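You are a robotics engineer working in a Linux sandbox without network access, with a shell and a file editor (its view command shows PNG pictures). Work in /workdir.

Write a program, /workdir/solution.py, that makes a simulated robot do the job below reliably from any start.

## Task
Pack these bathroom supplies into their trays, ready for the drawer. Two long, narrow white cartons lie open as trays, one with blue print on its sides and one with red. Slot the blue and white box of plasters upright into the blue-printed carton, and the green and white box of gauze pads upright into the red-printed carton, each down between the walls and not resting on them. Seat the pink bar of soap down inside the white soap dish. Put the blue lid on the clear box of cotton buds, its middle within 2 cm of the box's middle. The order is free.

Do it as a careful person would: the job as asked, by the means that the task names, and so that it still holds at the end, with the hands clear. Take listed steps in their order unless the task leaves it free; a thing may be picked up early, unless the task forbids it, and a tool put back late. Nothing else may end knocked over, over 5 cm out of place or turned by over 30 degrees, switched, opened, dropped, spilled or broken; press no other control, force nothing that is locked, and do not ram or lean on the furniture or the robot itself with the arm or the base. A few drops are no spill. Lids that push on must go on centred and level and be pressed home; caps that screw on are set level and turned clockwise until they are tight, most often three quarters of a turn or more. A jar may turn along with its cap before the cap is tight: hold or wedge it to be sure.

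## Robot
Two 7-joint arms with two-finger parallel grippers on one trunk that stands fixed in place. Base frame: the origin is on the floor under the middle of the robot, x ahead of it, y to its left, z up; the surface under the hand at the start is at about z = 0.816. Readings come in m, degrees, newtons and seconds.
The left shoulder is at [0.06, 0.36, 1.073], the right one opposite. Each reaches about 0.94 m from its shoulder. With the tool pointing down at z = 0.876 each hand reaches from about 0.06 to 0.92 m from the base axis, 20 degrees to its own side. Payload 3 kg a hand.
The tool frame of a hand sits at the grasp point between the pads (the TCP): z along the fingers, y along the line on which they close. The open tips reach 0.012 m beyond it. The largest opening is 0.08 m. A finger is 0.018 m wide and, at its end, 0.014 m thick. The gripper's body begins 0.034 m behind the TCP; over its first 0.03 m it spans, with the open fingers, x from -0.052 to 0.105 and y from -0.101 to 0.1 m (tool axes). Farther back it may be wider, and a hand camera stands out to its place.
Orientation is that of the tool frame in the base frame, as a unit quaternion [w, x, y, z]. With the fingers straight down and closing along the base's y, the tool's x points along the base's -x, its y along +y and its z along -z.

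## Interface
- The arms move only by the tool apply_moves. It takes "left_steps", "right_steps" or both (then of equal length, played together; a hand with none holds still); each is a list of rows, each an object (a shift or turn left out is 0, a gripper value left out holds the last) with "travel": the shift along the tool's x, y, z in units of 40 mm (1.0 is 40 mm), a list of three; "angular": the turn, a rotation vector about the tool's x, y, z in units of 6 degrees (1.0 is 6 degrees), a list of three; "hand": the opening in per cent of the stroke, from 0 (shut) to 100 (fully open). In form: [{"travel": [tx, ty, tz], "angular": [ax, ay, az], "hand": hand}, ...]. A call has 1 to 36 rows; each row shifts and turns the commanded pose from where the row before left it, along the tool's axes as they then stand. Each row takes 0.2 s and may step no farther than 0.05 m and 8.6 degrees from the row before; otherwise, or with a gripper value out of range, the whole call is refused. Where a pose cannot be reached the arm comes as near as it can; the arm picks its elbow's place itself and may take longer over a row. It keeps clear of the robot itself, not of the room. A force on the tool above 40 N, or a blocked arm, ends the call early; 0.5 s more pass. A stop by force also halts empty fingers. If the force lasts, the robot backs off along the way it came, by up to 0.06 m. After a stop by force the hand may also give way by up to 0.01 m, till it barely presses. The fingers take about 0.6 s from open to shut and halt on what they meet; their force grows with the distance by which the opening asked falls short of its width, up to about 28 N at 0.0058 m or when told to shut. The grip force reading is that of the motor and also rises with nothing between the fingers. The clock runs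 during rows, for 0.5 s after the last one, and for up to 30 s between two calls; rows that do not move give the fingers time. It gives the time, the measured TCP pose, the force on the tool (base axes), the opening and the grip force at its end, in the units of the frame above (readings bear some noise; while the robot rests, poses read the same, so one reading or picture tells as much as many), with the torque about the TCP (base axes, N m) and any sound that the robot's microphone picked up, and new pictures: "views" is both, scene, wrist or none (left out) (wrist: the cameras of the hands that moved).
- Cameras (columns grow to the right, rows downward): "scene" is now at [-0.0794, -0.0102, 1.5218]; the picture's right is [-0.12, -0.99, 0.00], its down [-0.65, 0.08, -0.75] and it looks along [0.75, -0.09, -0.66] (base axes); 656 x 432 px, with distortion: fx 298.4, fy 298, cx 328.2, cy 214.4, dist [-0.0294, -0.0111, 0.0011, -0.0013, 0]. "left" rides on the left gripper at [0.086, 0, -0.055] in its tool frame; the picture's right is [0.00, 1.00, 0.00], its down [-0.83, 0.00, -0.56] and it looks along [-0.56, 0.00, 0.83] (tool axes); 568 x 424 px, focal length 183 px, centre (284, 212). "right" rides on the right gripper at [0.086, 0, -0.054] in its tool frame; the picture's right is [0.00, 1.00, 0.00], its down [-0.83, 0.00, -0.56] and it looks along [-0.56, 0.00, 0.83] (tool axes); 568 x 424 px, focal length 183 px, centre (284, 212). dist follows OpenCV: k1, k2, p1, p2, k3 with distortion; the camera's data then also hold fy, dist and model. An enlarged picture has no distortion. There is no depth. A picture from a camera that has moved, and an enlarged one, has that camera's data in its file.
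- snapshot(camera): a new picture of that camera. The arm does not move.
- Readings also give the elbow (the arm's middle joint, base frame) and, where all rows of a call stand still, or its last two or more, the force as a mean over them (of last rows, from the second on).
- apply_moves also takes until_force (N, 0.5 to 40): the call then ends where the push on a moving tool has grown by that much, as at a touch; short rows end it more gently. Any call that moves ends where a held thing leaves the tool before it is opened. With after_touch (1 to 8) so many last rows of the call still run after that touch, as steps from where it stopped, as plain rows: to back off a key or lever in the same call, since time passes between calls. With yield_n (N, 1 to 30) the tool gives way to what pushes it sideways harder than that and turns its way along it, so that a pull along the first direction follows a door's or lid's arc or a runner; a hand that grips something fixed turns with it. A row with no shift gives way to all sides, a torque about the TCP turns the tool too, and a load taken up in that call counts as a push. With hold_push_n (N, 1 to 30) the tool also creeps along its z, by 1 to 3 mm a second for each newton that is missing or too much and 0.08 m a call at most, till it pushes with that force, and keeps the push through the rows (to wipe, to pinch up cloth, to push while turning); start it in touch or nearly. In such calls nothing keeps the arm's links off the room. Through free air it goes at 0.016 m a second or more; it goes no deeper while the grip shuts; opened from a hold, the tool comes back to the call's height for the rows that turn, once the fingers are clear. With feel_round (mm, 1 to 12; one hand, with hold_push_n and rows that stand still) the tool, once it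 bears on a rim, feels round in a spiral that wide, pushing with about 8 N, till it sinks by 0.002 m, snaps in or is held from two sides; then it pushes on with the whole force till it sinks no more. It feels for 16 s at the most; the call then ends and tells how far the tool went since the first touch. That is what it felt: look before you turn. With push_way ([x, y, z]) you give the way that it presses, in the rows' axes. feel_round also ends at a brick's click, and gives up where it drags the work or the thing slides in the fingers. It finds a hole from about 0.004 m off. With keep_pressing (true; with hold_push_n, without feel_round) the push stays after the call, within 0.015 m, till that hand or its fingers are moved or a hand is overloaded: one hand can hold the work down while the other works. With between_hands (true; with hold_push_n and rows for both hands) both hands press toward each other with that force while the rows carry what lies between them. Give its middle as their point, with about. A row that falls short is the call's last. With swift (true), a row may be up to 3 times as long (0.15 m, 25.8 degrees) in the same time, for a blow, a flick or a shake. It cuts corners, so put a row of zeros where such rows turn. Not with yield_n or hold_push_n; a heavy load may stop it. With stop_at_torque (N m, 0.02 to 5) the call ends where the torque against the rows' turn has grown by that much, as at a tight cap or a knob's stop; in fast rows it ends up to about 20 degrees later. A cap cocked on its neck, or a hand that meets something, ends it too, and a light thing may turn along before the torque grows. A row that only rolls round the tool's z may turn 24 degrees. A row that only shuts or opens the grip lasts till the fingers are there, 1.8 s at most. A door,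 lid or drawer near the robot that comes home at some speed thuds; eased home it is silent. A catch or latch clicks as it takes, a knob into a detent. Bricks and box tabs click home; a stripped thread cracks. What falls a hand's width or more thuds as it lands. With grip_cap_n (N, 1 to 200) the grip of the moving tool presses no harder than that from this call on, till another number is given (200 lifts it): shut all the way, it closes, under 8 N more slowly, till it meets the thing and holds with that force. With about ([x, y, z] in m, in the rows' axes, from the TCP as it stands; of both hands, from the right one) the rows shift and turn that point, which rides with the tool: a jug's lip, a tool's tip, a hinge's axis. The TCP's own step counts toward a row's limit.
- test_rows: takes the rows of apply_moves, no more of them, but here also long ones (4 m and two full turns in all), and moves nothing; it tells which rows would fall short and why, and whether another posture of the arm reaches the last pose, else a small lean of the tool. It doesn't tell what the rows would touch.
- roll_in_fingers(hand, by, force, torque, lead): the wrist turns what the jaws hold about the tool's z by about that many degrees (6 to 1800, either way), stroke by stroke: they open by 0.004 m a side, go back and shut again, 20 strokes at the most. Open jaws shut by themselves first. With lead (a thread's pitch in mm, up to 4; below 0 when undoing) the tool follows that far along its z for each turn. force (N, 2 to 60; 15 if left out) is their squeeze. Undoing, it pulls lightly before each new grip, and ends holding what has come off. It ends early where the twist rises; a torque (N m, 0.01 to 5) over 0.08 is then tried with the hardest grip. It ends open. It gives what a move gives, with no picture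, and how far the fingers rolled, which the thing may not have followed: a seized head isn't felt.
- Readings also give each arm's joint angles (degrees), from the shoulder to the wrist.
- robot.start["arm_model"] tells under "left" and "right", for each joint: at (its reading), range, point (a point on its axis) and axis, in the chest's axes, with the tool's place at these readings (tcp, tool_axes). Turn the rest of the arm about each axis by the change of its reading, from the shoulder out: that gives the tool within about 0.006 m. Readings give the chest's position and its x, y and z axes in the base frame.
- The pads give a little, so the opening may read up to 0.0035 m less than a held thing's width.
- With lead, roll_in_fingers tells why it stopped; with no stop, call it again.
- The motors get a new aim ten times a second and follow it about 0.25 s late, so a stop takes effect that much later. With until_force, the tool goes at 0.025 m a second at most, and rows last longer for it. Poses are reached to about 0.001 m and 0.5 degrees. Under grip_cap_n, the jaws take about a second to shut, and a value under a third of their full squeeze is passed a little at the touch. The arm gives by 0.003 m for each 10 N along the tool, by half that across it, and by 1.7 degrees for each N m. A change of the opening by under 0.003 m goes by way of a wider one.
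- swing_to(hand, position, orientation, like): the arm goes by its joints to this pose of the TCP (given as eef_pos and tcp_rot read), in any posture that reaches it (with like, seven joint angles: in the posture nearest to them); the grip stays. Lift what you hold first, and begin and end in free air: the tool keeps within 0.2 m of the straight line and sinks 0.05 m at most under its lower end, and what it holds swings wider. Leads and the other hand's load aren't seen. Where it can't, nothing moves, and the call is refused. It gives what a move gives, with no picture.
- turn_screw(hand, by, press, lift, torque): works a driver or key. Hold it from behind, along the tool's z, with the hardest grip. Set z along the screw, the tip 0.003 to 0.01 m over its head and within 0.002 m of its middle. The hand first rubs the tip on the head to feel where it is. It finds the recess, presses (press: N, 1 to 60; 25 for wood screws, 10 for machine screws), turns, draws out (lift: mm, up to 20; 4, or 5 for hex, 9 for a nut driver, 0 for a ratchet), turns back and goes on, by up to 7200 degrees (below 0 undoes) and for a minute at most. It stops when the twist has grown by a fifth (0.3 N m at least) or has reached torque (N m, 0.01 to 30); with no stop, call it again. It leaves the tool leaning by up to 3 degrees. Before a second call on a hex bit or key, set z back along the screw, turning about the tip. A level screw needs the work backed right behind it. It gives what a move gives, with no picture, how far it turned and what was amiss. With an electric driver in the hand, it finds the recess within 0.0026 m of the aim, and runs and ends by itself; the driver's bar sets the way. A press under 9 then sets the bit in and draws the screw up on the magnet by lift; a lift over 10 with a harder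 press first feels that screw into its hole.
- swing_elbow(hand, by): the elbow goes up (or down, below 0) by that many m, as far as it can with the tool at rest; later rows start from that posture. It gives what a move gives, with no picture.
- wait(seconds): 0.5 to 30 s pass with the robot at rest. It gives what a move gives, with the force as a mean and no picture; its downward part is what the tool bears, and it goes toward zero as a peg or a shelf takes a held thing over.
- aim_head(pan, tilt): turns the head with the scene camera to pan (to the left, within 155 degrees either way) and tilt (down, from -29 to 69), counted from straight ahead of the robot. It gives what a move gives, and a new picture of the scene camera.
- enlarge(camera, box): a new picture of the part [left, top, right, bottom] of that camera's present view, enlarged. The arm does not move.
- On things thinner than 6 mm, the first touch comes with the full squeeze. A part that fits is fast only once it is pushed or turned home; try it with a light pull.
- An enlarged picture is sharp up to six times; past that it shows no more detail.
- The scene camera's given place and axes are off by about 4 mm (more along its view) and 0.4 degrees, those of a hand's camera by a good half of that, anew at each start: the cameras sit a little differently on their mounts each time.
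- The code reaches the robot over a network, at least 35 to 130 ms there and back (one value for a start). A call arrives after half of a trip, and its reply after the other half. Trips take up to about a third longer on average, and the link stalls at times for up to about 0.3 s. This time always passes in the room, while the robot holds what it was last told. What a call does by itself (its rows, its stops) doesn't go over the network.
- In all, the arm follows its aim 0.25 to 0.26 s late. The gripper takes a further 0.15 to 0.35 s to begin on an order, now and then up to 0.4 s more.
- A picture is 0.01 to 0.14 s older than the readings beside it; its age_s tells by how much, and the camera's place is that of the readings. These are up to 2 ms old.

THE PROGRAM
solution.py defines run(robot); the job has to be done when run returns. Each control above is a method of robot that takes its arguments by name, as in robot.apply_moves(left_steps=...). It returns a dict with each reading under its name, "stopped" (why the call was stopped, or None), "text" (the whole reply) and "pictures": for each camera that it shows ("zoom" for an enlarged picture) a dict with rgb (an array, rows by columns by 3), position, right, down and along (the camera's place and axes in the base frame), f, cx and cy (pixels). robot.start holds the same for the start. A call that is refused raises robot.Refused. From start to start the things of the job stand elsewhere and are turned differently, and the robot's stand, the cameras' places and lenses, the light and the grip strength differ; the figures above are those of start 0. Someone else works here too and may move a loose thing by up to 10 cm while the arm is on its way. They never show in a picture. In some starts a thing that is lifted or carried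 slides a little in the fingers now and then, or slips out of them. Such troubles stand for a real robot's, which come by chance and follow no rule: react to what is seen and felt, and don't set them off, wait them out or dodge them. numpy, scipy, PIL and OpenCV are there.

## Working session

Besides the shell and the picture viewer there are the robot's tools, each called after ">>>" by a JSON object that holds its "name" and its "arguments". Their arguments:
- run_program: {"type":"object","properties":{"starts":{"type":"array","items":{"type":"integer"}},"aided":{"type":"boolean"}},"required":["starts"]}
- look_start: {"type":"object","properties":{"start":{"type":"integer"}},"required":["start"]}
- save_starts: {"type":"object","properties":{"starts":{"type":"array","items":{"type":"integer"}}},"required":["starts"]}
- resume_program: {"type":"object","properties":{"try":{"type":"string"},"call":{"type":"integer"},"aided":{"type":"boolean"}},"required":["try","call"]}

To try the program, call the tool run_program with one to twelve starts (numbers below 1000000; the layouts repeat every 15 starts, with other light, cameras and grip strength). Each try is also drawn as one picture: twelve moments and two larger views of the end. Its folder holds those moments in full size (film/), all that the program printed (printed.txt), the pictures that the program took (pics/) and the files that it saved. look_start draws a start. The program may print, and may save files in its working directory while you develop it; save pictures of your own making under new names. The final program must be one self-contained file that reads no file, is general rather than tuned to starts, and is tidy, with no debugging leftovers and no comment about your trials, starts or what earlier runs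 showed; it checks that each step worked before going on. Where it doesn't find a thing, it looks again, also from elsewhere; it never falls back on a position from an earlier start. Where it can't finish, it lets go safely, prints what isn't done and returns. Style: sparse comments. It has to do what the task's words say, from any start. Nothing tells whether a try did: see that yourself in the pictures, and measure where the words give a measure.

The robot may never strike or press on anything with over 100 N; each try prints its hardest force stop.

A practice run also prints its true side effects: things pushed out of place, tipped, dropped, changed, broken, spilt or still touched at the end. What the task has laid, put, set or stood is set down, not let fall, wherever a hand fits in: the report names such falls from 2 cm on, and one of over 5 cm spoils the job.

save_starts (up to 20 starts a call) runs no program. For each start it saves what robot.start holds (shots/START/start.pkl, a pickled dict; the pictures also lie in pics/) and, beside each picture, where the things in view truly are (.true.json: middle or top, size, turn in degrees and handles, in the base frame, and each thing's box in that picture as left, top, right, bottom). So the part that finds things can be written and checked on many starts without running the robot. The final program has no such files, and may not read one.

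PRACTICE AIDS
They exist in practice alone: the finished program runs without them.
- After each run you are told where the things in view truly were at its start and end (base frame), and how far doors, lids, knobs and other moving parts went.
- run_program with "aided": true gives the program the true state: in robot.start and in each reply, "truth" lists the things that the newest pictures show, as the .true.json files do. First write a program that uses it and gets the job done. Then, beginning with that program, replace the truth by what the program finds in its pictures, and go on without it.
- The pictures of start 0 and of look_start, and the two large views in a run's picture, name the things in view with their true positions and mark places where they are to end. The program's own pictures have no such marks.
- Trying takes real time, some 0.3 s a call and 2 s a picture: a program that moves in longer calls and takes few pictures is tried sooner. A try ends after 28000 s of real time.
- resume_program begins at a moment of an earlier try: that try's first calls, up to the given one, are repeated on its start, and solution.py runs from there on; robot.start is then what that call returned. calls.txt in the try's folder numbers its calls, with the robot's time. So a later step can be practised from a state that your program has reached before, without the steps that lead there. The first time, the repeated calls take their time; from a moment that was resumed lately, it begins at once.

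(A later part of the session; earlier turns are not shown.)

```bash
cd /workdir && cat src/f_find.py
```

```text
# ---------------------------------------------------------------- finding things

# A mark is a run of edge points with outward normals. Just inside it (by `inner` at most) the picture's
# log colour should exceed that just outside (by `outer` at most) along the direction `colour`.
Mark = namedtuple("Mark", "points normals inner outer colour")
Fit = namedtuple("Fit", "pose score share")
LIGHT = np.ones(3) / 3
PINK, BLUE = np.array([1, -1, 0.0]), np.array([-1, 0, 1.0])


def spaced(polygon, count, axis):
    """Even points round a convex polygon, with outward normals square to the axis."""
    sides = np.roll(polygon, -1, 0) - polygon
    lengths = np.linalg.norm(sides, axis=1)
    at = (np.arange(count) + 0.5) / count * lengths.sum()
    k = np.searchsorted(np.cumsum(lengths), at)
    points = polygon[k] + sides[k] * (1 - (np.cumsum(lengths)[k] - at) / lengths[k])[:, None]
    normals = np.cross(sides[k], axis(points))
    normals *= np.sign(np.sum(normals * (points - polygon.mean(0)), 1, keepdims=True))
    return points, normals / np.linalg.norm(normals, axis=1, keepdims=True)


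def rim(length, width, radius, z, count):
    angle = (np.arange(24) + 0.5) * np.pi / 12
    out = np.c_[np.cos(angle), np.sin(angle)]
    ring = np.sign(out) * [length / 2 - radius, width / 2 - radius] + radius * out
    return spaced(np.c_[ring, np.full(len(ring), z)], count, lambda points: UP)


def edge(a, b, normal, count):
    return np.linspace(a, b, count), np.tile(normal, (count, 1))


def stripes(at, half_length, half_width, z, count):
    """Both edges of bars that run along x."""
    edges = [edge((-half_length, y + side * half_width, z), (half_length, y + side * half_width, z), (0, side, 0), count)
             for y in at for side in (-1, 1)]
    return [np.concatenate(part) for part in zip(*edges)]


def soap_shape():
    around, over = np.meshgrid(np.linspace(0, 2 * np.pi, 64, endpoint=False), np.linspace(-1.5, 1.5, 21))
    unit = np.stack([np.cos(around) * np.cos(over), np.sin(around) * np.cos(over), np.sin(over)], -1).reshape(-1, 3)
    return unit / np.linalg.norm(unit, 3.5, axis=1, keepdims=True) * SIZE["soap"] / 2


BUD_PITCH = 0.0064
BUD_ROW = stripes([0], 0.03, 4 * BUD_PITCH, -0.0065, 20)
CARTON_MARKS = [Mark(*rim(0.174, 0.0315, 0.004, 0.019, 80), 0.004, 0.004, -3 * LIGHT)]
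MARKS = {
    "lid": [], "soap": [], "blue carton": CARTON_MARKS, "red carton": CARTON_MARKS,
    # Each bud against its gaps, and the outermost ones against the place of a further one.
    "bud box": [Mark(*stripes((np.arange(8) - 3.5) * BUD_PITCH, 0.03, 0.0013, -0.0065, 4), 0.0013, 0.002, 8 * LIGHT),
                Mark(BUD_ROW[0], BUD_ROW[1] * BUD_PITCH / 0.001, 0.0005, 0.0005, 8 * LIGHT)],
    "dish": [Mark(*rim(0.124, 0.089, 0.025, 0.0115, 64), 0.0012, 0.003, 8 * LIGHT),
             Mark(rim(0.119, 0.084, 0.0225, 0.0115, 48)[0], -rim(0.119, 0.084, 0.0225, 0.0115, 48)[1], 0.0012, 0.003, 12 * LIGHT)]}
# Convex shapes whose outline stands out by its colour.
SHAPES = {"lid": (corners(-SIZE["lid"] / 2, SIZE["lid"] / 2), 7 * BLUE), "soap": (soap_shape(), 4 * PINK),
          "bud box": (corners((-0.0432, -0.0305, -0.013), (0.0432, 0.0305, 0.013)), -25 * LIGHT)}

# A box is known by patches of its print. A patch lies square to one axis, at a level along it; its area
# and its dark bars are ranges along the other two axes, in mm. `ink` is the mix of log colours it shows in.
Patch = namedtuple("Patch", "axis level area ink weight bars")
BLUE_INK, GREEN_INK = np.array([-0.5, -1.5, 1.8]), np.array([-1, 2.4, -1.6])
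SIDE_PRINT = [Patch(0, 35, (-10, 10, -20, 52), -LIGHT, 0.6, [(-9.5, 8, 29.5, 50.5, 0.25)]),
              Patch(0, -35, (-10, 10, -20, 52), -LIGHT, 0.6, [(-8, 9.5, 20.5, 50, 0.22), (-2, 9.5, 12.5, 20, 0.18)])]
FACE = (-49, 49, -32, 32)
BAND = [(-54, -6, -37, 37, 1.4), (-37.3, -6, -28, 9.7, -1.2), (-48.7, -43.5, -30, -0.5, -1)]
PRINT = {
    "plasters": [Patch(2, 52.5, (-31, 31, -7.5, 11), BLUE_INK, 2, [(-21, 20.5, -4, 2.3, 0.7), (-16, 15.5, 4.7, 9.2, 0.55)]),
                 Patch(2, 52.5, (-26, 26, -11.5, -6), BLUE_INK, 1, [(-32, 32, -14, -9.4, 1.4)]), *SIDE_PRINT],
    "gauze": [Patch(2, 52.5, (-31, 31, -7.5, 11), GREEN_INK, 2,
                    [(-27, 1.5, -3.7, 2.2, 0.3), (4.7, 26.5, -3.7, 2.2, 0.3), (-17, 16.7, 4.8, 9.2, 0.33)]),
              Patch(2, 52.5, (-26, 26, -11.5, -6), GREEN_INK, 1, [(-32, 32, -14, -9.4, 1.4)]), *SIDE_PRINT],
    "face-up plasters": [Patch(2, 13, FACE, BLUE_INK, 1, [*BAND, (12.5, 21, -29, 29, 0.8), (-31, -16, -13.5, -4, 1)])],
    "toppled gauze": [Patch(2, 13, FACE, GREEN_INK, 1, [*BAND, (7.5, 25, 0, 28, 0.2), (-27, -14.5, -19, -4, 0.6)])],
    "face-down plasters": [Patch(2, 13, FACE, -LIGHT, 1, [(42, 48.5, -22, 24, 0.7), (27.5, 38, -25, 29, 0.25),
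                                                         (18.5, 23.5, -20, 29, 0.2), (-43, -24.5, -16.5, 17, 0.6)])]}


def centre_of_looks(name):
    return SIZE[name] / 2 * UP * (name in PRINT)


def probes(name, pose, view, gap):
    """Pairs of points inside and outside the thing's edges, in its own axes, and their colours."""
    marks = MARKS[name]
    if name in SHAPES:
        shape, colour = SHAPES[name]
        eye = compose(inverse(pose), view.pose).p
        hull = cv2.convexHull(view.project(place(pose, shape)).astype(np.float32), returnPoints=False)[:, 0]
        marks = marks + [Mark(*spaced(shape[hull], 64, lambda points: points - eye), gap, gap, colour)]
    return [np.concatenate(part) for part in zip(*[
        (m.points - m.normals * min(gap, m.inner), m.points + m.normals * min(gap, m.outer),
         np.tile(m.colour, (len(m.points), 1))) for m in marks])]


def log_colour(view, point, sigma):
    """The picture in log colour, blurred by a length at the given point; nan where it is hidden."""
    pixels = sigma * view.f / max((point - view.pose.p) @ view.pose.R[:, 2], 0.03)
    image = np.log(blur(view.rgb.astype(np.float32), max(pixels, 0.6)) + 6)
    image[view.seen == 0] = np.nan
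    return image


def saturate(x):
    return x / np.sqrt(1 + x * x)


def nudged(pose, steps, pivot=np.zeros(3)):
    """Shifts and turns in the thing's own axes."""
    R = turn(steps[..., 3:])
    return compose(pose, Pose(steps[..., :3] + pivot - rotate(R, pivot), R))


def edge_rater(name, pose, view, gap):
    """Gives the share of a thing's edges in sight, and a function that rates poses by their contrast."""
    inside, outside, colours = probes(name, pose, view, gap)
    image = log_colour(view, pose.p, min(gap / 2, 0.0008))
    seen = np.isfinite(view.sample(image, place(pose, np.array([inside, outside])))).all((0, 2))

    def rate(poses):
        contrast = view.sample(image, place(poses, inside)) - view.sample(image, place(poses, outside))
        response = saturate(np.einsum("kpc,pc->kp", contrast[:, seen], colours[seen]))
        return np.nan_to_num(response, nan=0.4).sum(1) / max(seen.sum(), 8)

    return [(seen.mean(), 1, rate)]


def printed(patch, cell, soft):
    """A grid of points on a patch, and how dark the print makes each."""
    area, bars = np.array(patch.area) / 1000, np.array(patch.bars)
    spots = grid(area[::2], area[1::2] + 1e-5, 0, cell)[..., :2]
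    rise, fall = (np.tanh((spots[..., None, :] - bars[:, ends] / 1000) / soft) for ends in ([0, 2], [1, 3]))
    return np.insert(spots, patch.axis, patch.level / 1000, -1), np.prod((rise - fall) / 2, -1) @ bars[:, 4]


def agreement(view, layer, points, ink, poses):
    """Correlation of the picture with the ink, but for shading that changes with height."""
    dark = view.sample(layer, place(poses, points))
    valid = np.isfinite(dark)
    dark = np.where(valid, dark, (np.nansum(dark, 1) / np.maximum(valid.sum(1), 1))[:, None])
    shading = np.vander(30 * points[:, 2], 4)
    a, b = (x - x @ np.linalg.pinv(shading, 1e-6).T @ shading.T for x in (dark, ink))
    return a @ b / np.sqrt((np.sum(a * a, 1) + 0.1 * b @ b) * (b @ b) + 1e-6)


def print_rater(name, pose, view, gap, before):
    """The same for each patch of a box's print that faces the camera, or for its looks in an earlier view."""
    sights = [(view, pose)] + ([before] if before else [])
    eye, soft, raters = compose(inverse(sights[-1][1]), sights[-1][0].pose).p, 0.0005 + gap / 3, []
    for patch in PRINT[name]:
        points, ink = printed(patch, np.sqrt(np.prod(np.diff(patch.area)[::2]) / 400) / 1000, 1.3 * soft)
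        points, ink, middle = points.reshape(-1, 3), ink.ravel(), points.mean((0, 1))
        facing = np.sign(patch.level) * (eye - middle)[patch.axis] / np.linalg.norm(eye - middle)
        if facing < 0.25:
            continue
        layers = [log_colour(v, p.p + p.R @ middle, soft * np.sqrt(facing)) @ np.float32(patch.ink) for v, p in sights]
        darks = [v.sample(layer, place(p, points)[None])[0] for (v, p), layer in zip(sights, layers)]
        seen = np.isfinite(darks[-1])
        if seen.mean() > 0.2:
            rate = partial(agreement, view, layers[0], points[seen], (darks[-1] if before else ink)[seen])
            raters.append((seen.mean(), facing * patch.weight, rate))
    return raters


def rater(name, pose, views, gap, before=None):
    parts = [part for view in views for part in (
        print_rater(name, pose, view, gap, before) if name in PRINT else edge_rater(name, pose, view, gap))]
    seen, whole = (1e-9 + sum(share ** k * weight for share, weight, _ in parts) for k in (1, 0))
    return seen / whole * bool(parts), lambda poses: sum(
        (share * weight / seen * rate(poses) for share, weight, rate in parts), np.zeros(len(poses.p)))


def refine(name, pose, views, freedom, rng, before=None):
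    """Fits a thing to pictures, within the given shifts and turns of a first guess."""
    freedom, pivot = np.array(freedom, float), centre_of_looks(name)
    for gap, scale in ((0.003, 1), (0.0015, 0.3), (0.0007, 0.12)):
        _, rate = rater(name, pose, views, gap, before)
        steps, _ = evolve(lambda s: -rate(nudged(pose, s, pivot)), -freedom * scale, freedom * scale, rng,
                          max(np.count_nonzero(freedom), 1) * (100 if scale == 1 else 35), 6)
        pose = nudged(pose, steps, pivot)
    share, rate = rater(name, pose, views, 0.0018, before)
    return Fit(pose, rate(nudged(pose, np.zeros((1, 6))))[0], share)


def sweep_print(name, view, middle, reach, count, cell=0.0015):
    """The likeliest level poses of a box within reach of a point, by the print on top."""
    patches = [patch for patch in PRINT[name] if patch.axis == 2]
    prints = [printed(patch, cell, 0.0014) for patch in patches]
    pad, inner = round(SIZE[name][0] / 2 / cell), round(reach / cell)
    span = (inner + pad + 0.01) * cell
    ground = grid(middle - span, middle + span, middle[2] + patches[0].level / 1000, cell)
    plan = view.sample(log_colour(view, middle, 0.001) @ np.float32(patches[0].ink), ground)
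    plan = cv2.patchNaNs(plan - np.float32(np.median(np.r_[plan[np.isfinite(plan)], 0])), 0)
    grain, peaks = np.random.default_rng(0).normal(0, 0.06, plan.shape).astype(np.float32), []
    for yaw in np.arange(0, 360, 6.0):
        turned = cv2.warpAffine(plan, cv2.getRotationMatrix2D((inner + pad,) * 2, -yaw, 1), plan.shape) + grain
        score, R = 0, about(2, yaw * DEG)
        for points, ink in prints:
            i, j = pad + np.round(points[0, 0, :2] / cell).astype(int)
            match = cv2.matchTemplate(turned[i:, j:], ink.astype(np.float32), cv2.TM_CCOEFF_NORMED)
            score = score + match[:2 * inner + 1, :2 * inner + 1]
        at = np.array(np.unravel_index(score.argmax(), score.shape))
        peaks.append((score.max(), Pose(middle + R[:, :2] @ (at - inner) * cell, R)))
    found = []
    for _, pose in sorted(peaks, key=lambda peak: -peak[0]):
        if all(np.linalg.norm(pose.p - other.p) > 0.015 for other in found):
            found.append(pose)
    return found[:count]


def sweep(name, view, middle, reach, count, cell=0.002):
    """The likeliest level poses of a thing within reach of a point, at that point's height."""
    pad = int(np.hypot(*SIZE[name][:2]) / 2 / cell) + 12
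    level = middle[2] + probes(name, Pose(middle, np.eye(3)), view, 0.003)[0][:, 2].mean()
    ground = grid(middle - reach - pad * cell, middle + reach + pad * cell, level, cell)
    plan = view.sample(log_colour(view, middle, 0.0008), ground)
    rows, columns = np.array(ground.shape[:2]) - 2 * pad
    yaws = np.arange(0, 180, 5) * DEG
    scores, layers = np.zeros((len(yaws), rows, columns), np.float32), {}
    for score, yaw in zip(scores, yaws):
        pose = Pose(middle, about(2, yaw))
        inside, outside, colours = probes(name, pose, view, 0.003)
        cells = [np.clip(np.round((view.hit(view.project(place(pose, points)), level) - middle)[:, :2] / cell), -pad, pad)
                 .astype(int) + pad for points in (inside, outside)]
        for (i, j), (k, m), colour in zip(*cells, colours):
            if tuple(colour) not in layers:
                layers[tuple(colour)] = plan @ colour.astype(np.float32)
            layer = layers[tuple(colour)]
            contrast = saturate(layer[i:i + rows, j:j + columns] - layer[k:k + rows, m:m + columns])
            score += cv2.patchNaNs(contrast, 0.1)
    best, found = scores.max(0), []
    for _ in range(count):
        i, j = np.unravel_index(best.argmax(), best.shape)
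        found.append(Pose(np.r_[ground[i + pad, j + pad, :2], middle[2]], about(2, yaws[scores[:, i, j].argmax()])))
        cv2.circle(best, (int(j), int(i)), int(0.015 / cell), -1e3, -1)
    return found


def level_freedom(shift, yaw):
    return shift, shift, 0, 0, 0, yaw * DEG


def search(name, view, middle, reach, rng, count=3):
    guesses = (sweep_print if name in PRINT else sweep)(name, view, middle, reach, count)
    fits = [refine(name, pose, [view], level_freedom(0.004, 5), rng) for pose in guesses]
    return sorted(fits, key=lambda fit: -fit.score * min(fit.share / 0.6, 1))


def fit_freely(name, poses, views, rng):
    """Fits a thing that may lie on something else, from where each of two views shows it as if level."""
    pivot = centre_of_looks(name)
    rays = [pose.p + pivot - view.pose.p for pose, view in zip(poses, views)]
    along = np.linalg.lstsq(np.c_[rays[0], -rays[1]], views[1].pose.p - views[0].pose.p, rcond=None)[0]
    fits = [refine(name, poses[0], views, (0.006, 0.006, 0.012, 10 * DEG, 10 * DEG, 3 * DEG), rng)]
    for pose in (Pose(poses[0].p + (np.clip(along[0], 0.8, 1) - 1) * rays[0], guess.R) for guess in poses):
        for wide in (1, 0.4):
            fits.append(refine(name, pose, views, wide * np.array([0.01, 0.01, 0.015, 40 * DEG, 40 * DEG, 15 * DEG]), rng))
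            pose = fits[-1].pose
    return max(fits, key=lambda fit: fit.score)


def carton_name(pose, view):
    """Which carton this is, by the colour of the print on its visible walls; None if it shows none."""
    image, hues = log_colour(view, pose.p, 0.0004), [np.zeros(1)]
    eye, half = compose(inverse(pose), view.pose).p, np.array([0.089, 0.02, 0.013])
    for along, out in ((0, 1), (1, 0)):
        if abs(eye[out]) - half[out] > 0.25 * eye[2]:
            wall = np.zeros((int(half[along] * 3400), 48, 3))
            wall[..., along] = np.linspace(-0.85, 0.85, len(wall))[:, None] * half[along]
            wall[..., out], wall[..., 2] = np.sign(eye[out]) * half[out], np.linspace(-half[2], half[2], 48)
            hue = view.sample(image, place(pose, wall)) @ BLUE
            hue = hue[np.isfinite(hue)]
            if len(hue):
                hues.append(hue - np.median(hue))
    red, blue = np.abs(np.percentile(np.concatenate(hues), [0.5, 99.5]))
    return "blue carton" if blue > 0.1 + 2 * red else "red carton" if red > 0.18 + 2 * blue else None
```

```bash
cd /workdir && cat src/d_body.py src/g_look.py
```

```text
# ---------------------------------------------------------------- controls

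class Body:
    """The robot's controls, with the latest readings."""

    def __init__(self, robot):
        self.robot, self.state = robot, dict(robot.start)
        self.arms = {hand: Arm(hand, robot.start) for hand in HANDS}
        self.lenses = {camera: View(picture) for camera, picture in robot.start["pictures"].items()}
        self.mounts = {hand: compose(inverse(self.pose(hand)), self.lenses[hand].pose) for hand in HANDS}
        self.fixes = {camera: np.zeros(6) for camera in self.lenses}

    def call(self, control, **arguments):
        try:
            reply = getattr(self.robot, control)(**arguments)
        except self.robot.Refused as refusal:
            raise Setback(f"{control} was refused: {refusal}") from refusal
        self.state.update(reply)
        return reply

    def pose(self, hand):
        w, x, y, z = self.state[hand + "_tcp_rot"]
        return Pose(np.array(self.state[hand + "_eef_pos"]), Rotation.from_quat([x, y, z, w]).as_matrix())

    def way(self, hand, near_yaw=np.pi):
        return pose_way(self.pose(hand), near_yaw)

    def joints(self, hand):
        return np.radians(self.state[hand + "_joint angles"])

    def width(self, hand):
        return self.state[hand + "_grip_width"]

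    def track(self, hand, ways, pace):
        points = [self.way(hand, ways[0][3])]
        for way in ways:
            gap = way - points[-1]
            count = int(np.ceil(max(np.linalg.norm(gap[:3]) / pace, np.linalg.norm(gap[3:]) / (7 * DEG), 1)))
            points += list(points[-1] + np.outer(np.arange(1, count + 1) / count, gap))
        return points[1:]

    def rows(self, hand, points):
        poses = way_pose(np.array([self.way(hand, points[0][3]), *points]))
        steps = compose(inverse(Pose(poses.p[:-1], poses.R[:-1])), Pose(poses.p[1:], poses.R[1:]))
        return [{"travel": (p / 0.04).tolist(), "angular": (w / (6 * DEG)).tolist()}
                for p, w in zip(steps.p, turn_vector(steps.R))]

    def play(self, paths, pace=0.035, **options):
        """Moves hands through their way points; tells why the move stopped, if it did."""
        tracks = {hand: self.track(hand, ways, pace) for hand, ways in paths.items()}
        count = max(map(len, tracks.values())) + 2
        for first in range(0, count, 36):
            steps = {hand + "_steps": self.rows(hand, (points + points[-1:] * count)[first:min(first + 36, count)])
                     for hand, points in tracks.items()}
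            stopped = self.call("apply_moves", **steps, **options)["stopped"]
            if stopped:
                return stopped
        return None

    def confirm(self, hand, way, stopped):
        miss = compose(inverse(way_pose(way)), self.pose(hand))
        if stopped or np.linalg.norm(miss.p) > 0.008 or np.linalg.norm(turn_vector(miss.R)) > 3 * DEG:
            raise Setback(f"the {hand} hand did not arrive ({stopped or 'out of reach'})")

    def go(self, hand, *ways, **options):
        self.confirm(hand, ways[-1], self.play({hand: ways}, **options))

    def go_both(self, paths):
        stopped = self.play(paths)
        for hand, ways in paths.items():
            self.confirm(hand, ways[-1], stopped)

    def press(self, hand, ways, force, pace):
        """Moves gently through way points; true if it met something."""
        stopped = self.play({hand: ways}, pace, until_force=force)
        if stopped and "left the tool" in stopped:
            raise Setback("it slipped from the fingers")
        return bool(stopped)

    def feel(self, hand, way, force, pace=0.004):
        return self.press(hand, [way], force, pace)

    def swing(self, hand, way, q):
        pose = way_pose(way)
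        reply = self.call("swing_to", hand=hand, position=pose.p.tolist(), like=np.degrees(q).tolist(),
                          orientation=np.roll(Rotation.from_matrix(pose.R).as_quat(), 1).tolist())
        self.confirm(hand, way, reply["stopped"])

    def grip(self, hand, width, force=20):
        rows = [{"hand": float(np.clip(100 * width / STROKE, 0, 100))}, {}, {}, {}]
        self.call("apply_moves", **{hand + "_steps": rows}, grip_cap_n=force)

    def aim_head(self, pan, tilt):
        self.lenses["scene"] = View(self.call("aim_head", pan=pan, tilt=tilt)["pictures"]["scene"])

    def picture(self, camera, points=None):
        """A new picture, enlarged round any given points. A hand's camera is placed by the hand's own reading."""
        lens = self.lenses[camera]
        if camera in HANDS:
            lens.pose = compose(self.pose(camera), self.mounts[camera])
        if points is None:
            return dict(self.call("snapshot", camera=camera)["pictures"][camera], position=lens.pose.p)
        frame = np.array(lens.rgb.shape[1::-1])
        pixels = np.clip(lens.project(points), 0, frame)
        size = frame * max(np.max(np.ptp(pixels, axis=0) / frame), 1 / 6)
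        corner = np.clip((pixels.min(0) + pixels.max(0) - size) / 2, 0, frame - size)
        box = [int(round(v)) for v in (*corner, *corner + size)]
        return dict(self.call("enlarge", camera=camera, box=box)["pictures"]["zoom"], position=lens.pose.p)

    def view(self, camera, points=None):
        return View(self.picture(camera, points), self.fixes[camera])

# ---------------------------------------------------------------- looking

# The least score at which a thing counts as seen.
SURE = {**dict.fromkeys(PRINT, 0.66), **dict.fromkeys(CARTONS, 0.52), "face-down plasters": 0.78,
        "lid": 0.55, "soap": 0.48, "bud box": 0.6, "dish": 0.58}
TILES = ((0.42, 0.15), (0.42, -0.17), (0.42, -0.47), (0.77, 0.02), (0.77, -0.3))
# Hand poses for calibration: yaw, two leans, and where the spot on the counter lies in tool axes.
CALIBRATION = ((180, 0, 0, (0.086, 0, 0.28)), (180, 0, 0, (0.06, 0.09, 0.2)), (180, 0, -22, (0.03, 0, 0.2)),
               (260, 0, 0, (-0.01, 0, 0.18)), (270, 22, 0, (0.086, 0, 0.24)), (340, 0, 0, (0, 0, 0.2)))


def square(middle, half):
    return middle + corners((-half, -half, 0), (half, half, 0))


class Lookout:
    """Keeps track of the counter, the job's things and the clutter."""

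    def __init__(self, body, rng):
        self.body, self.rng = body, rng
        self.table, self.wall, self.cloud = 0.816, None, None
        self.things, self.first_seen = {}, {}

    def rest(self, name):
        return self.table + SIZE[name][2] / 2

    def over_home(self, name, pose):
        home = self.things.get(HOME.get(name))
        return home is not None and (np.abs(compose(inverse(home), pose).p[:2]) < LEEWAY[name]).all()

    def settled(self, name, pose):
        """The pose made level, at the height at which the thing would rest there."""
        height = self.table + SEATED[name] if self.over_home(name, pose) else self.rest(name)
        return Pose(np.r_[pose.p[:2], height], about(2, heading(pose.R)))

    def form(self, name):
        return next((form for form in forms(name) if form in self.things), None)

    def parking(self, hand):
        way = np.array([0.36, -0.58, self.table + 0.38, np.pi, 0, 0])
        way = mirrored(way) if hand == "left" else way
        return way, self.body.arms[hand].solve(way_pose(way[None]), np.zeros(1))[0][0]

    def park(self, *hands):
        for hand in hands:
            way, q = self.parking(hand)
            if np.abs(self.body.joints(hand) - q).max() > 25 * DEG or np.abs(self.body.way(hand) - way).max() > 0.03:
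                self.body.swing(hand, way, q)

    def calibrate(self):
        body = self.body
        self.park(*HANDS)
        for x, y in ((0.44, 0.42), (0.42, 0.33), (0.48, 0.5)):
            spots = {hand: np.array([x, y * body.arms[hand].side, self.table]) for hand in HANDS}
            pictures = {hand: [] for hand in HANDS}
            for *angles, at in CALIBRATION:
                way = np.r_[0, 0, 0, np.radians(angles)]
                way[:3] = spots["right"] - way_pose(way).R @ at
                body.go_both({"right": [way], "left": [mirrored(way)]})
                for hand in HANDS:
                    pictures[hand].append(body.picture(hand, square(spots[hand], 0.06)))
            body.go_both({hand: [self.parking(hand)[0]] for hand in HANDS})
            fixes, tables, counts = zip(*[calibrate(pictures[hand], spots[hand]) for hand in HANDS])
            if min(counts) >= 80 and np.ptp(tables) < 0.003:
                body.fixes.update(zip(HANDS, fixes))
                self.table = np.average(tables, weights=counts)
                return
        print("The hand cameras could not be calibrated; going on without.")

    def look(self, hand, points=None, fingers=True):
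        """A hand's view, blind to the gripper itself."""
        hulls = hand_hulls(self.body.width(hand))[:None if fingers else 1]
        return self.body.view(hand, points).without(place(self.body.pose(hand), hull) for hull in hulls)

    def masked(self, view, name):
        """The view without the taller things that may cover this one."""
        covers = () if name in PRINT else BOXES + ("soap",) * (name == "dish")
        return view.without(outline(n, self.things[n], 0.003) for n in covers if n in self.things)

    def survey(self):
        self.park(*HANDS)
        self.body.aim_head(-12, 47)
        return [self.body.view("scene", square(np.r_[tile, self.table + 0.02], 0.18)) for tile in TILES]

    def overlook(self, point, shift=(0, 0)):
        """Brings a hand high over a point, or as near as it gets with ease."""
        hand = "left" if point[1] > 0.04 and point[0] < 0.6 or point[1] > 0.15 else "right"
        arm = self.body.arms[hand]
        reach = point[:2] + [0.015 + shift[0], shift[1] * arm.side] - arm.shoulder[:2]
        far = np.linalg.norm(reach)
        x, y = arm.shoulder[:2] + reach * np.clip(far, 0.34, 0.64) / far
        self.park(OTHER[hand])
        self.body.go(hand, np.array([min(x, 0.66), y, self.table + HIGH, np.pi, 0, 0]))
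        return hand

    def sightings(self, name, views, reach, leniency=0.15):
        """The likeliest forms and poses of a thing within reach of the views' middles."""
        found = []
        for form, view in itertools.product(forms(name), views):
            view = self.masked(view, form)
            middle = view.hit(np.array(view.seen.shape[::-1]) / 2, self.rest(form))
            found += [(fit.score * min(fit.share / 0.6, 1) - SURE[form], form, fit.pose)
                      for fit in search(form, view, middle, reach, self.rng)
                      if fit.share > 0.4 and fit.score > SURE[form] - leniency
                      and (form not in CARTONS or carton_name(fit.pose, view) == form)]
        return [item[1:] for item in sorted(found, key=lambda item: -item[0])[:4]]

    def look_round(self, name, point, leniency):
        point = np.r_[point[:2], self.table]
        return self.sightings(name, [self.look(self.overlook(point), square(point, 0.17))], 0.18, leniency)

    def guesses(self, name, tiles):
        """Where it was and round there, then what the head's camera shows, then what the hands' show all over."""
        form, near = self.form(name), (0.45, 0)
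        if form:
            last = self.things.pop(form)
            near = last.p[:2]
            yield form, last
            yield from self.look_round(name, near, 0.35)
        yield from self.sightings(name, tiles or self.survey(), 0.22)
        spots = np.array(list(itertools.product((0.4, 0.72), (0.3, 0, -0.3, -0.6))))
        for spot in spots[np.linalg.norm(spots - near, axis=1).argsort()]:
            yield from self.look_round(name, spot, 0.2)

    def inspect(self, name, guess, shift):
        """The thing's exact pose, if it is near the guess."""
        guess = self.settled(name, guess)
        points = outline(name, guess, 0.04)
        views = [self.masked(self.look(self.overlook(guess.p, shift), points), name)]
        fit = search(name, views[0], guess.p, 0.035, self.rng)[0]
        if name in STYLE and fit.score > SURE[name] - 0.35:
            views.append(self.masked(self.look(self.overlook(guess.p, shift + [0, 0.11]), points), name))
            free = fit_freely(name, [fit.pose, search(name, views[1], fit.pose.p, 0.025, self.rng)[0].pose], views, self.rng)
            fit = refine(name, self.settled(name, fit.pose), views, level_freedom(0.006, 3), self.rng)
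            cradled = name == "soap" and self.over_home(name, fit.pose) and fit.score > SURE[name]
            if free.score > fit.score + 0.08 and not cradled:
                fit = free
        return fit.pose if fit.score > SURE[name] and fit.share > 0.35 else None

    def find(self, name, tiles=None):
        for count, (form, guess) in enumerate(self.guesses(name, tiles)):
            pose = self.inspect(form, guess, self.rng.uniform(-0.03, 0.03, 2) * (count > 0))
            if pose is not None:
                self.things[form] = pose
                self.first_seen.setdefault(name, pose)
                return True
        return False

    def free_spot(self, name):
        """A clear place on the counter to stand a thing, near where it first stood."""
        first = self.first_seen[TOPPLED.get(name, name)]
        standing = TOPPLED.get(name, name)
        shifts = grid((0, -0.1), (0.061, 0.101), 0, 0.01).reshape(-1, 3)
        spots = Pose(np.r_[first.p[:2], self.rest(standing)] + shifts, about(2, heading(first.R)))
        room = self.clutter(name).clearance(thing_balls(standing, spots))
        wanted = 0.06 if name in TOPPLED else 0.025
        return Pose(spots.p[np.argmin(np.linalg.norm(shifts, axis=1) - 8 * np.minimum(room, wanted))], spots.R)

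    def scan(self):
        """Maps the clutter and the wall behind it."""
        self.park("left")
        cloud = []
        for y in (0.0, -0.28):
            views = []
            for dx, dy in ((0, 0.05), (0.045, 0), (0, 0), (-0.045, 0), (0, -0.05)):
                self.body.go("right", np.array([0.64 + dx, y + dy, self.table + 0.314, np.pi, 0, 0]))
                views.append(self.look("right"))
            cloud.append(stereo(views[2], [views[k] for k in (0, 4, 1, 3)]))
        cloud = np.concatenate(cloud)
        cloud = cloud[cKDTree(cloud).query_ball_point(cloud, 0.007, return_length=True) >= 8]
        x, y, height = (cloud - self.table * UP).T
        self.wall = np.percentile(x[(height > 0.06) & (np.abs(y + 0.15) < 0.5)], 90)
        keep = (height > 0.008) & (height < HIGH - 0.03) & (x < self.wall - 0.02)
        for name, pose in self.things.items():
            keep &= (np.abs(place(inverse(pose), cloud)) > SIZE[name] / 2 + 0.013).any(1)
        self.cloud = cloud[keep]

    def clutter(self, *skip):
        return clutter_field(self.cloud, [outline(n, pose) for n, pose in self.things.items() if n not in skip],
                             self.table)

    def rooms(self, name, hand):
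        """Obstacles with everything, without the thing, without its home too, and the bulky ones."""
        other = self.body.arms[OTHER[hand]]
        balls = other.balls(other.frames(self.parking(other.hand)[1][None]))[0]
        columns = [arm.shoulder for arm in self.body.arms.values()]
        at_thing = self.clutter(name)
        return (self.clutter(), at_thing, self.clutter(name, HOME[name]) if name in HOME else at_thing,
                bulk_field(balls, other.radii, columns, self.wall, self.table))
```

```bash
cd /workdir && cat src/h_job.py
```

```text
# ---------------------------------------------------------------- the job

ORDER = ("soap", "lid", "gauze", "plasters")
ATTEMPTS = 7
# Shifts along and across a seat, for one try after another at lowering a thing into it.
RETRIES = ((0, 0), (0.002, 0.002), (-0.002, -0.002), (0, 0.004), (0, -0.004))


class Errand:
    """Takes one thing to its goal along a plan."""

    def __init__(self, lookout, plan):
        self.lookout, self.body, self.rng, self.plan = lookout, lookout.body, lookout.rng, plan
        self.name, self.hand, self.style = plan.name, plan.hand, plan.style
        self.held = self.grip_view = None

    def way(self):
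        return self.body.way(self.hand)

    def load(self):
        return compose(self.body.pose(self.hand), self.held)

    def holding(self):
        return self.held is not None and abs(self.body.width(self.hand) - SIZE[self.name][1]) < 0.006

    def sight(self, pose, margin):
        view = self.lookout.look(self.hand, outline(self.name, pose, margin), fingers=self.name not in BOXES)
        return self.lookout.masked(view, self.name)

    def track(self):
        """Where the thing lies now; it must not have moved much."""
        things = self.lookout.things
        was = things[self.name]
        askew = tilt_of(was) > DEG
        freedom = np.add(level_freedom(0.008, 7), askew * np.array([0, 0, 0.003, 4 * DEG, 4 * DEG, 0]))
        fit = refine(self.name, was, [self.sight(was, 0.02)], freedom, self.rng)
        step = compose(inverse(self.plan.thing), fit.pose)
        if fit.score < SURE[self.name] - 0.22 or np.linalg.norm(step.p[:2]) > 0.007 or abs(heading(step.R)) > 6 * DEG:
            raise Setback("it is not where it was")
        if fit.score > SURE[self.name] - 0.1:
            things[self.name] = fit.pose
        return things[self.name]

    def enter(self, opening):
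        self.lookout.park(OTHER[self.hand])
        self.body.grip(self.hand, opening)
        self.body.swing(self.hand, self.plan.approach[0], self.plan.q_entry)

    def drag(self):
        body, hand = self.body, self.hand
        _, *path, press = self.plan.approach
        self.enter(0)
        body.go(hand, *path)
        self.track()
        body.go(hand, raised(press, 0.02), pace=0.01)
        if not body.feel(hand, raised(press, -0.012), 3):
            raise Setback("the fingers did not meet it")
        body.play({hand: [self.way() + self.plan.drag]}, 0.004, hold_push_n=6)
        self.lookout.things[self.name] = Pose(self.plan.thing.p + self.plan.drag[:3], self.plan.thing.R)

    def pick(self):
        body, hand, plan = self.body, self.hand, self.plan
        _, *path, grasp = plan.approach
        self.enter(self.style.opening)
        for pace in (0.035, 0.012):
            body.go(hand, *path, pace=pace)
            tool, held = plan.grasp(self.track(), plan.pick_genes[None])
            grasp = pose_way(tool, grasp[3])[0]
            path = [raised(grasp, self.style.low)]
        if body.feel(hand, grasp, 5) and self.way()[2] > grasp[2] + 0.004:
            raise Setback("a finger met something on the way down")
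        self.held = Pose(held.p[0], held.R[0])
        body.grip(hand, 0, self.style.squeeze)
        if not self.holding():
            raise Setback("the grip missed")
        thing = self.load()
        self.grip_view = self.sight(thing, 0.015), thing
        fit = refine(self.name, thing, self.grip_view[:1], (0.03, 0.001, 0, 0, 0, 0), self.rng)
        if fit.score > SURE[self.name] - 0.1 and np.linalg.norm(fit.pose.p - thing.p) > 0.01:
            raise Setback("the grip is off its mark")
        body.go(hand, raised(grasp, 0.012), pace=0.006)

    def check_hold(self):
        """Measures how the thing sits in the fingers, as it may have slid."""
        if not self.holding():
            raise Setback("it is no longer in the fingers")
        thing = self.load()
        views = [self.sight(thing, 0.02)]
        same, slid = (refine(self.name, thing, views, freedom, self.rng, self.grip_view) for freedom in
                      (np.zeros(6), (0.016, 0.0003, 0.02, 0.3 * DEG, 25 * DEG, 0.3 * DEG)))
        shift = np.linalg.norm(outline(self.name, slid.pose) - outline(self.name, thing), axis=1).max()
        if slid.score > max(same.score + 0.05, 0.4) and shift > 0.002:
            self.held = compose(inverse(self.body.pose(self.hand)), slid.pose)
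        elif max(same.score, slid.score) < 0.25:
            raise Setback("it has shifted in the fingers")

    def carry(self, watch=True):
        """Lifts the thing and brings it over its goal."""
        for part in (slice(2), slice(-1)):
            if watch:
                self.check_hold()
            path = self.plan.plan_carry(self.body.joints(self.hand), self.way(), self.held)
            self.body.go(self.hand, *path[part], pace=0.02)
            self.plan.carry_genes[-3:] = 0

    def aim(self):
        """The way point at which the thing, as it is now held, is at its goal."""
        self.check_hold()
        genes = np.r_[0, self.plan.carry_genes[1:]]
        return self.plan.seat(self.held, genes[None], self.way()[3])[0]

    def check_home(self):
        name = HOME[self.name]
        home = self.lookout.things[name]
        view = self.lookout.look(self.hand, outline(name, home, 0.025)).without([outline(self.name, self.load(), 0.003)])
        fit = refine(name, home, [view], level_freedom(0.003, 2), self.rng)
        if fit.share > 0.12 and fit.score < SURE[name] - 0.2:
            raise Setback(f"the {name} is not where it was")

    def lower(self, seat):
        """Lowers the thing into its seat; true if it went all the way."""
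        body, hand = self.body, self.hand
        if self.name == "lid":
            near, *hook = self.plan.plan_hook(body.joints(hand), body.way(hand, seat[3]), self.held, seat)
            body.go(hand, near, pace=0.005)
            met = body.press(hand, hook, 14, 0.002) or body.feel(hand, raised(hook[-1], -0.01), 5, 0.002)
            return met and self.way()[2] < seat[2] + 0.004
        body.go(hand, raised(seat, self.style.drop - 0.012), pace=0.005)
        met = body.feel(hand, raised(seat, -0.008 * (self.name in BOXES)), 3.5, 0.003)
        return (met or self.name == "soap") and self.way()[2] < seat[2] + 0.012

    def deliver(self):
        self.carry()
        if self.name in TOPPLED:
            self.body.go(self.hand, raised(self.aim(), self.style.drop), pace=0.01)
            return self.set_down()
        for shift in RETRIES[:2 if self.name == "lid" else None]:
            seat = self.aim()
            self.check_home()
            if self.lower(seat + np.r_[self.plan.goal.R[:, :2] @ shift, 0, 0, 0]):
                return self.release()
            self.body.go(self.hand, raised(self.way(), 0.012), raised(seat, self.style.drop), pace=0.006)
        raise Setback("it would not go into its seat")

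    def release(self):
        self.lookout.things[self.name] = self.load()
        self.held = None
        self.body.grip(self.hand, self.body.width(self.hand) + (0.01 if self.name == "soap" else 0.025))

    def set_down(self):
        """Lowers the thing till something bears it, and lets go."""
        fall = outline(self.name, self.load())[:, 2].min() - self.lookout.table
        self.body.feel(self.hand, raised(self.way(), -fall - 0.008), 3.5)
        self.release()

    def put_back(self):
        if np.linalg.norm((self.load().p - self.plan.thing.p)[:2]) > 0.015:
            self.plan.divert(self.lookout.free_spot(self.name))
            with noted(f"Putting back the {self.name}"):
                self.carry(watch=False)
        if self.holding():
            self.set_down()

    def withdraw(self):
        """Lets go safely and takes the hand out of the way."""
        body, hand = self.body, self.hand
        if self.holding():
            with noted(f"Setting down the {self.name}"):
                self.put_back()
        if self.held is not None:
            self.release()
        if self.way()[2] < self.lookout.table + HIGH - 0.03:
            body.play({hand: [raised(self.way(), 0.055)]}, 0.01)
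            self.plan.clutter = self.lookout.clutter()
            body.play({hand: self.plan.plan_leave(body.joints(hand), self.way(), body.width(hand))})
        body.grip(hand, STROKE)
        self.lookout.park(hand)


class Packer:
    """Works through the job, and takes up afresh whatever it doesn't see done."""

    def __init__(self, robot):
        self.body, self.rng = Body(robot), np.random.default_rng(0)
        self.lookout = Lookout(self.body, self.rng)
        self.things, self.done, self.unchecked = self.lookout.things, set(), set()
        self.attempts, self.grasps = Counter(), defaultdict(Counter)

    def prepare(self):
        self.lookout.calibrate()
        tiles = self.lookout.survey()
        for name in (*BOXES, *CARTONS, "bud box", "lid", "soap", "dish"):
            self.lookout.find(name, tiles)
        self.lookout.scan()

    def goal(self, name):
        if name in TOPPLED:
            return self.lookout.free_spot(name)
        home = self.things[HOME[name]]
        return Pose(np.r_[home.p[:2], self.lookout.table + SEATED[name]], home.R)

    def plan(self, name, drag=False):
        lookout, form = self.lookout, self.lookout.form(name)
        thing, goal, plans = self.things[form], self.goal(form), []
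        effort = min((3 if form in BOXES + ("lid",) else 4) + self.attempts[name], 6)
        for hand, arm in self.body.arms.items():
            if all(np.linalg.norm((pose.p - arm.shoulder)[:2]) < 0.9 for pose in (thing, thing if drag else goal)):
                planner = Planner(arm, form, thing, goal, lookout.rooms(form, hand), lookout.table, self.rng)
                q = lookout.parking(hand)[1]
                plans.append(planner.plan_drag(q, lookout.first_seen[name].p[0]) if drag else
                             planner.plan_job(q, effort, self.grasps[form, hand]))
        return min((plan for plan in plans if np.isfinite(plan.cost)), key=lambda plan: plan.cost, default=None)

    def choose(self, names):
        """The plan for the first thing with room to spare, or else for the one with the most, or else a drag."""
        plans, stuck = [], []
        for name in names:
            if all(self.lookout.form(n) or self.lookout.find(n) for n in (name, HOME[name])):
                plan = self.plan(name)
                if plan and plan.gap > 0.006:
                    return plan
                plans.append(plan) if plan else stuck.append(name)
            else:
                self.attempts[name] += 3
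        drags = (self.plan(name, drag=True) for name in stuck if name not in BOXES or name not in self.things)
        return max(plans, key=lambda plan: plan.gap) if plans else next(filter(None, drags), None)

    def verify(self, name):
        """Looks afresh whether a thing is packed."""
        lookout, home = self.lookout, HOME[name]
        self.done.discard(name)
        if not lookout.find(name) or name not in self.things:
            return
        thing = self.things[name]
        seated = abs(thing.p[2] - lookout.table - SEATED[name]) < 0.004 and tilt_of(thing) < 8 * DEG
        if name == "lid" and seated and lookout.over_home(name, thing):
            self.things[home] = lookout.settled(home, thing)
        elif not lookout.find(home):
            return
        if seated and lookout.over_home(name, thing):
            self.done.add(name)

    def pack(self, plan):
        name, errand = TOPPLED.get(plan.name, plan.name), Errand(self.lookout, plan)
        self.attempts[name] += 1
        self.unchecked = set(self.done)
        try:
            with noted(f"The {plan.name}"):
                if plan.drag is None:
                    self.grasps[plan.name, plan.hand][bool(plan.pick_genes[0] > 0)] += 1
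                    errand.pick()
                    errand.deliver()
                else:
                    errand.drag()
        finally:
            errand.withdraw()
        self.verify(name)

    def step(self):
        """Packs one thing or checks one again; false when nothing is left to do."""
        names = [name for name in ORDER if name not in self.done and self.attempts[name] < ATTEMPTS]
        plan = self.choose(names)
        if plan:
            self.pack(plan)
        elif names:
            self.attempts.update(2 * names)
        elif self.unchecked:
            self.verify(self.unchecked.pop())
        else:
            return False
        return True

    def work(self):
        for _ in range(len(ORDER) * (ATTEMPTS + 3)):
            with noted("Looking or moving"):
                if not self.step():
                    return


def run(robot):
    packer = Packer(robot)
    for _ in range(3):
        with noted("Getting ready"):
            packer.prepare()
            packer.work()
            break
    with noted("Parking"):
        packer.lookout.park(*HANDS)
    for name in ORDER:
        print(f"{name} -> {HOME[name]}: {'done' if name in packer.done else 'NOT DONE'}")
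```

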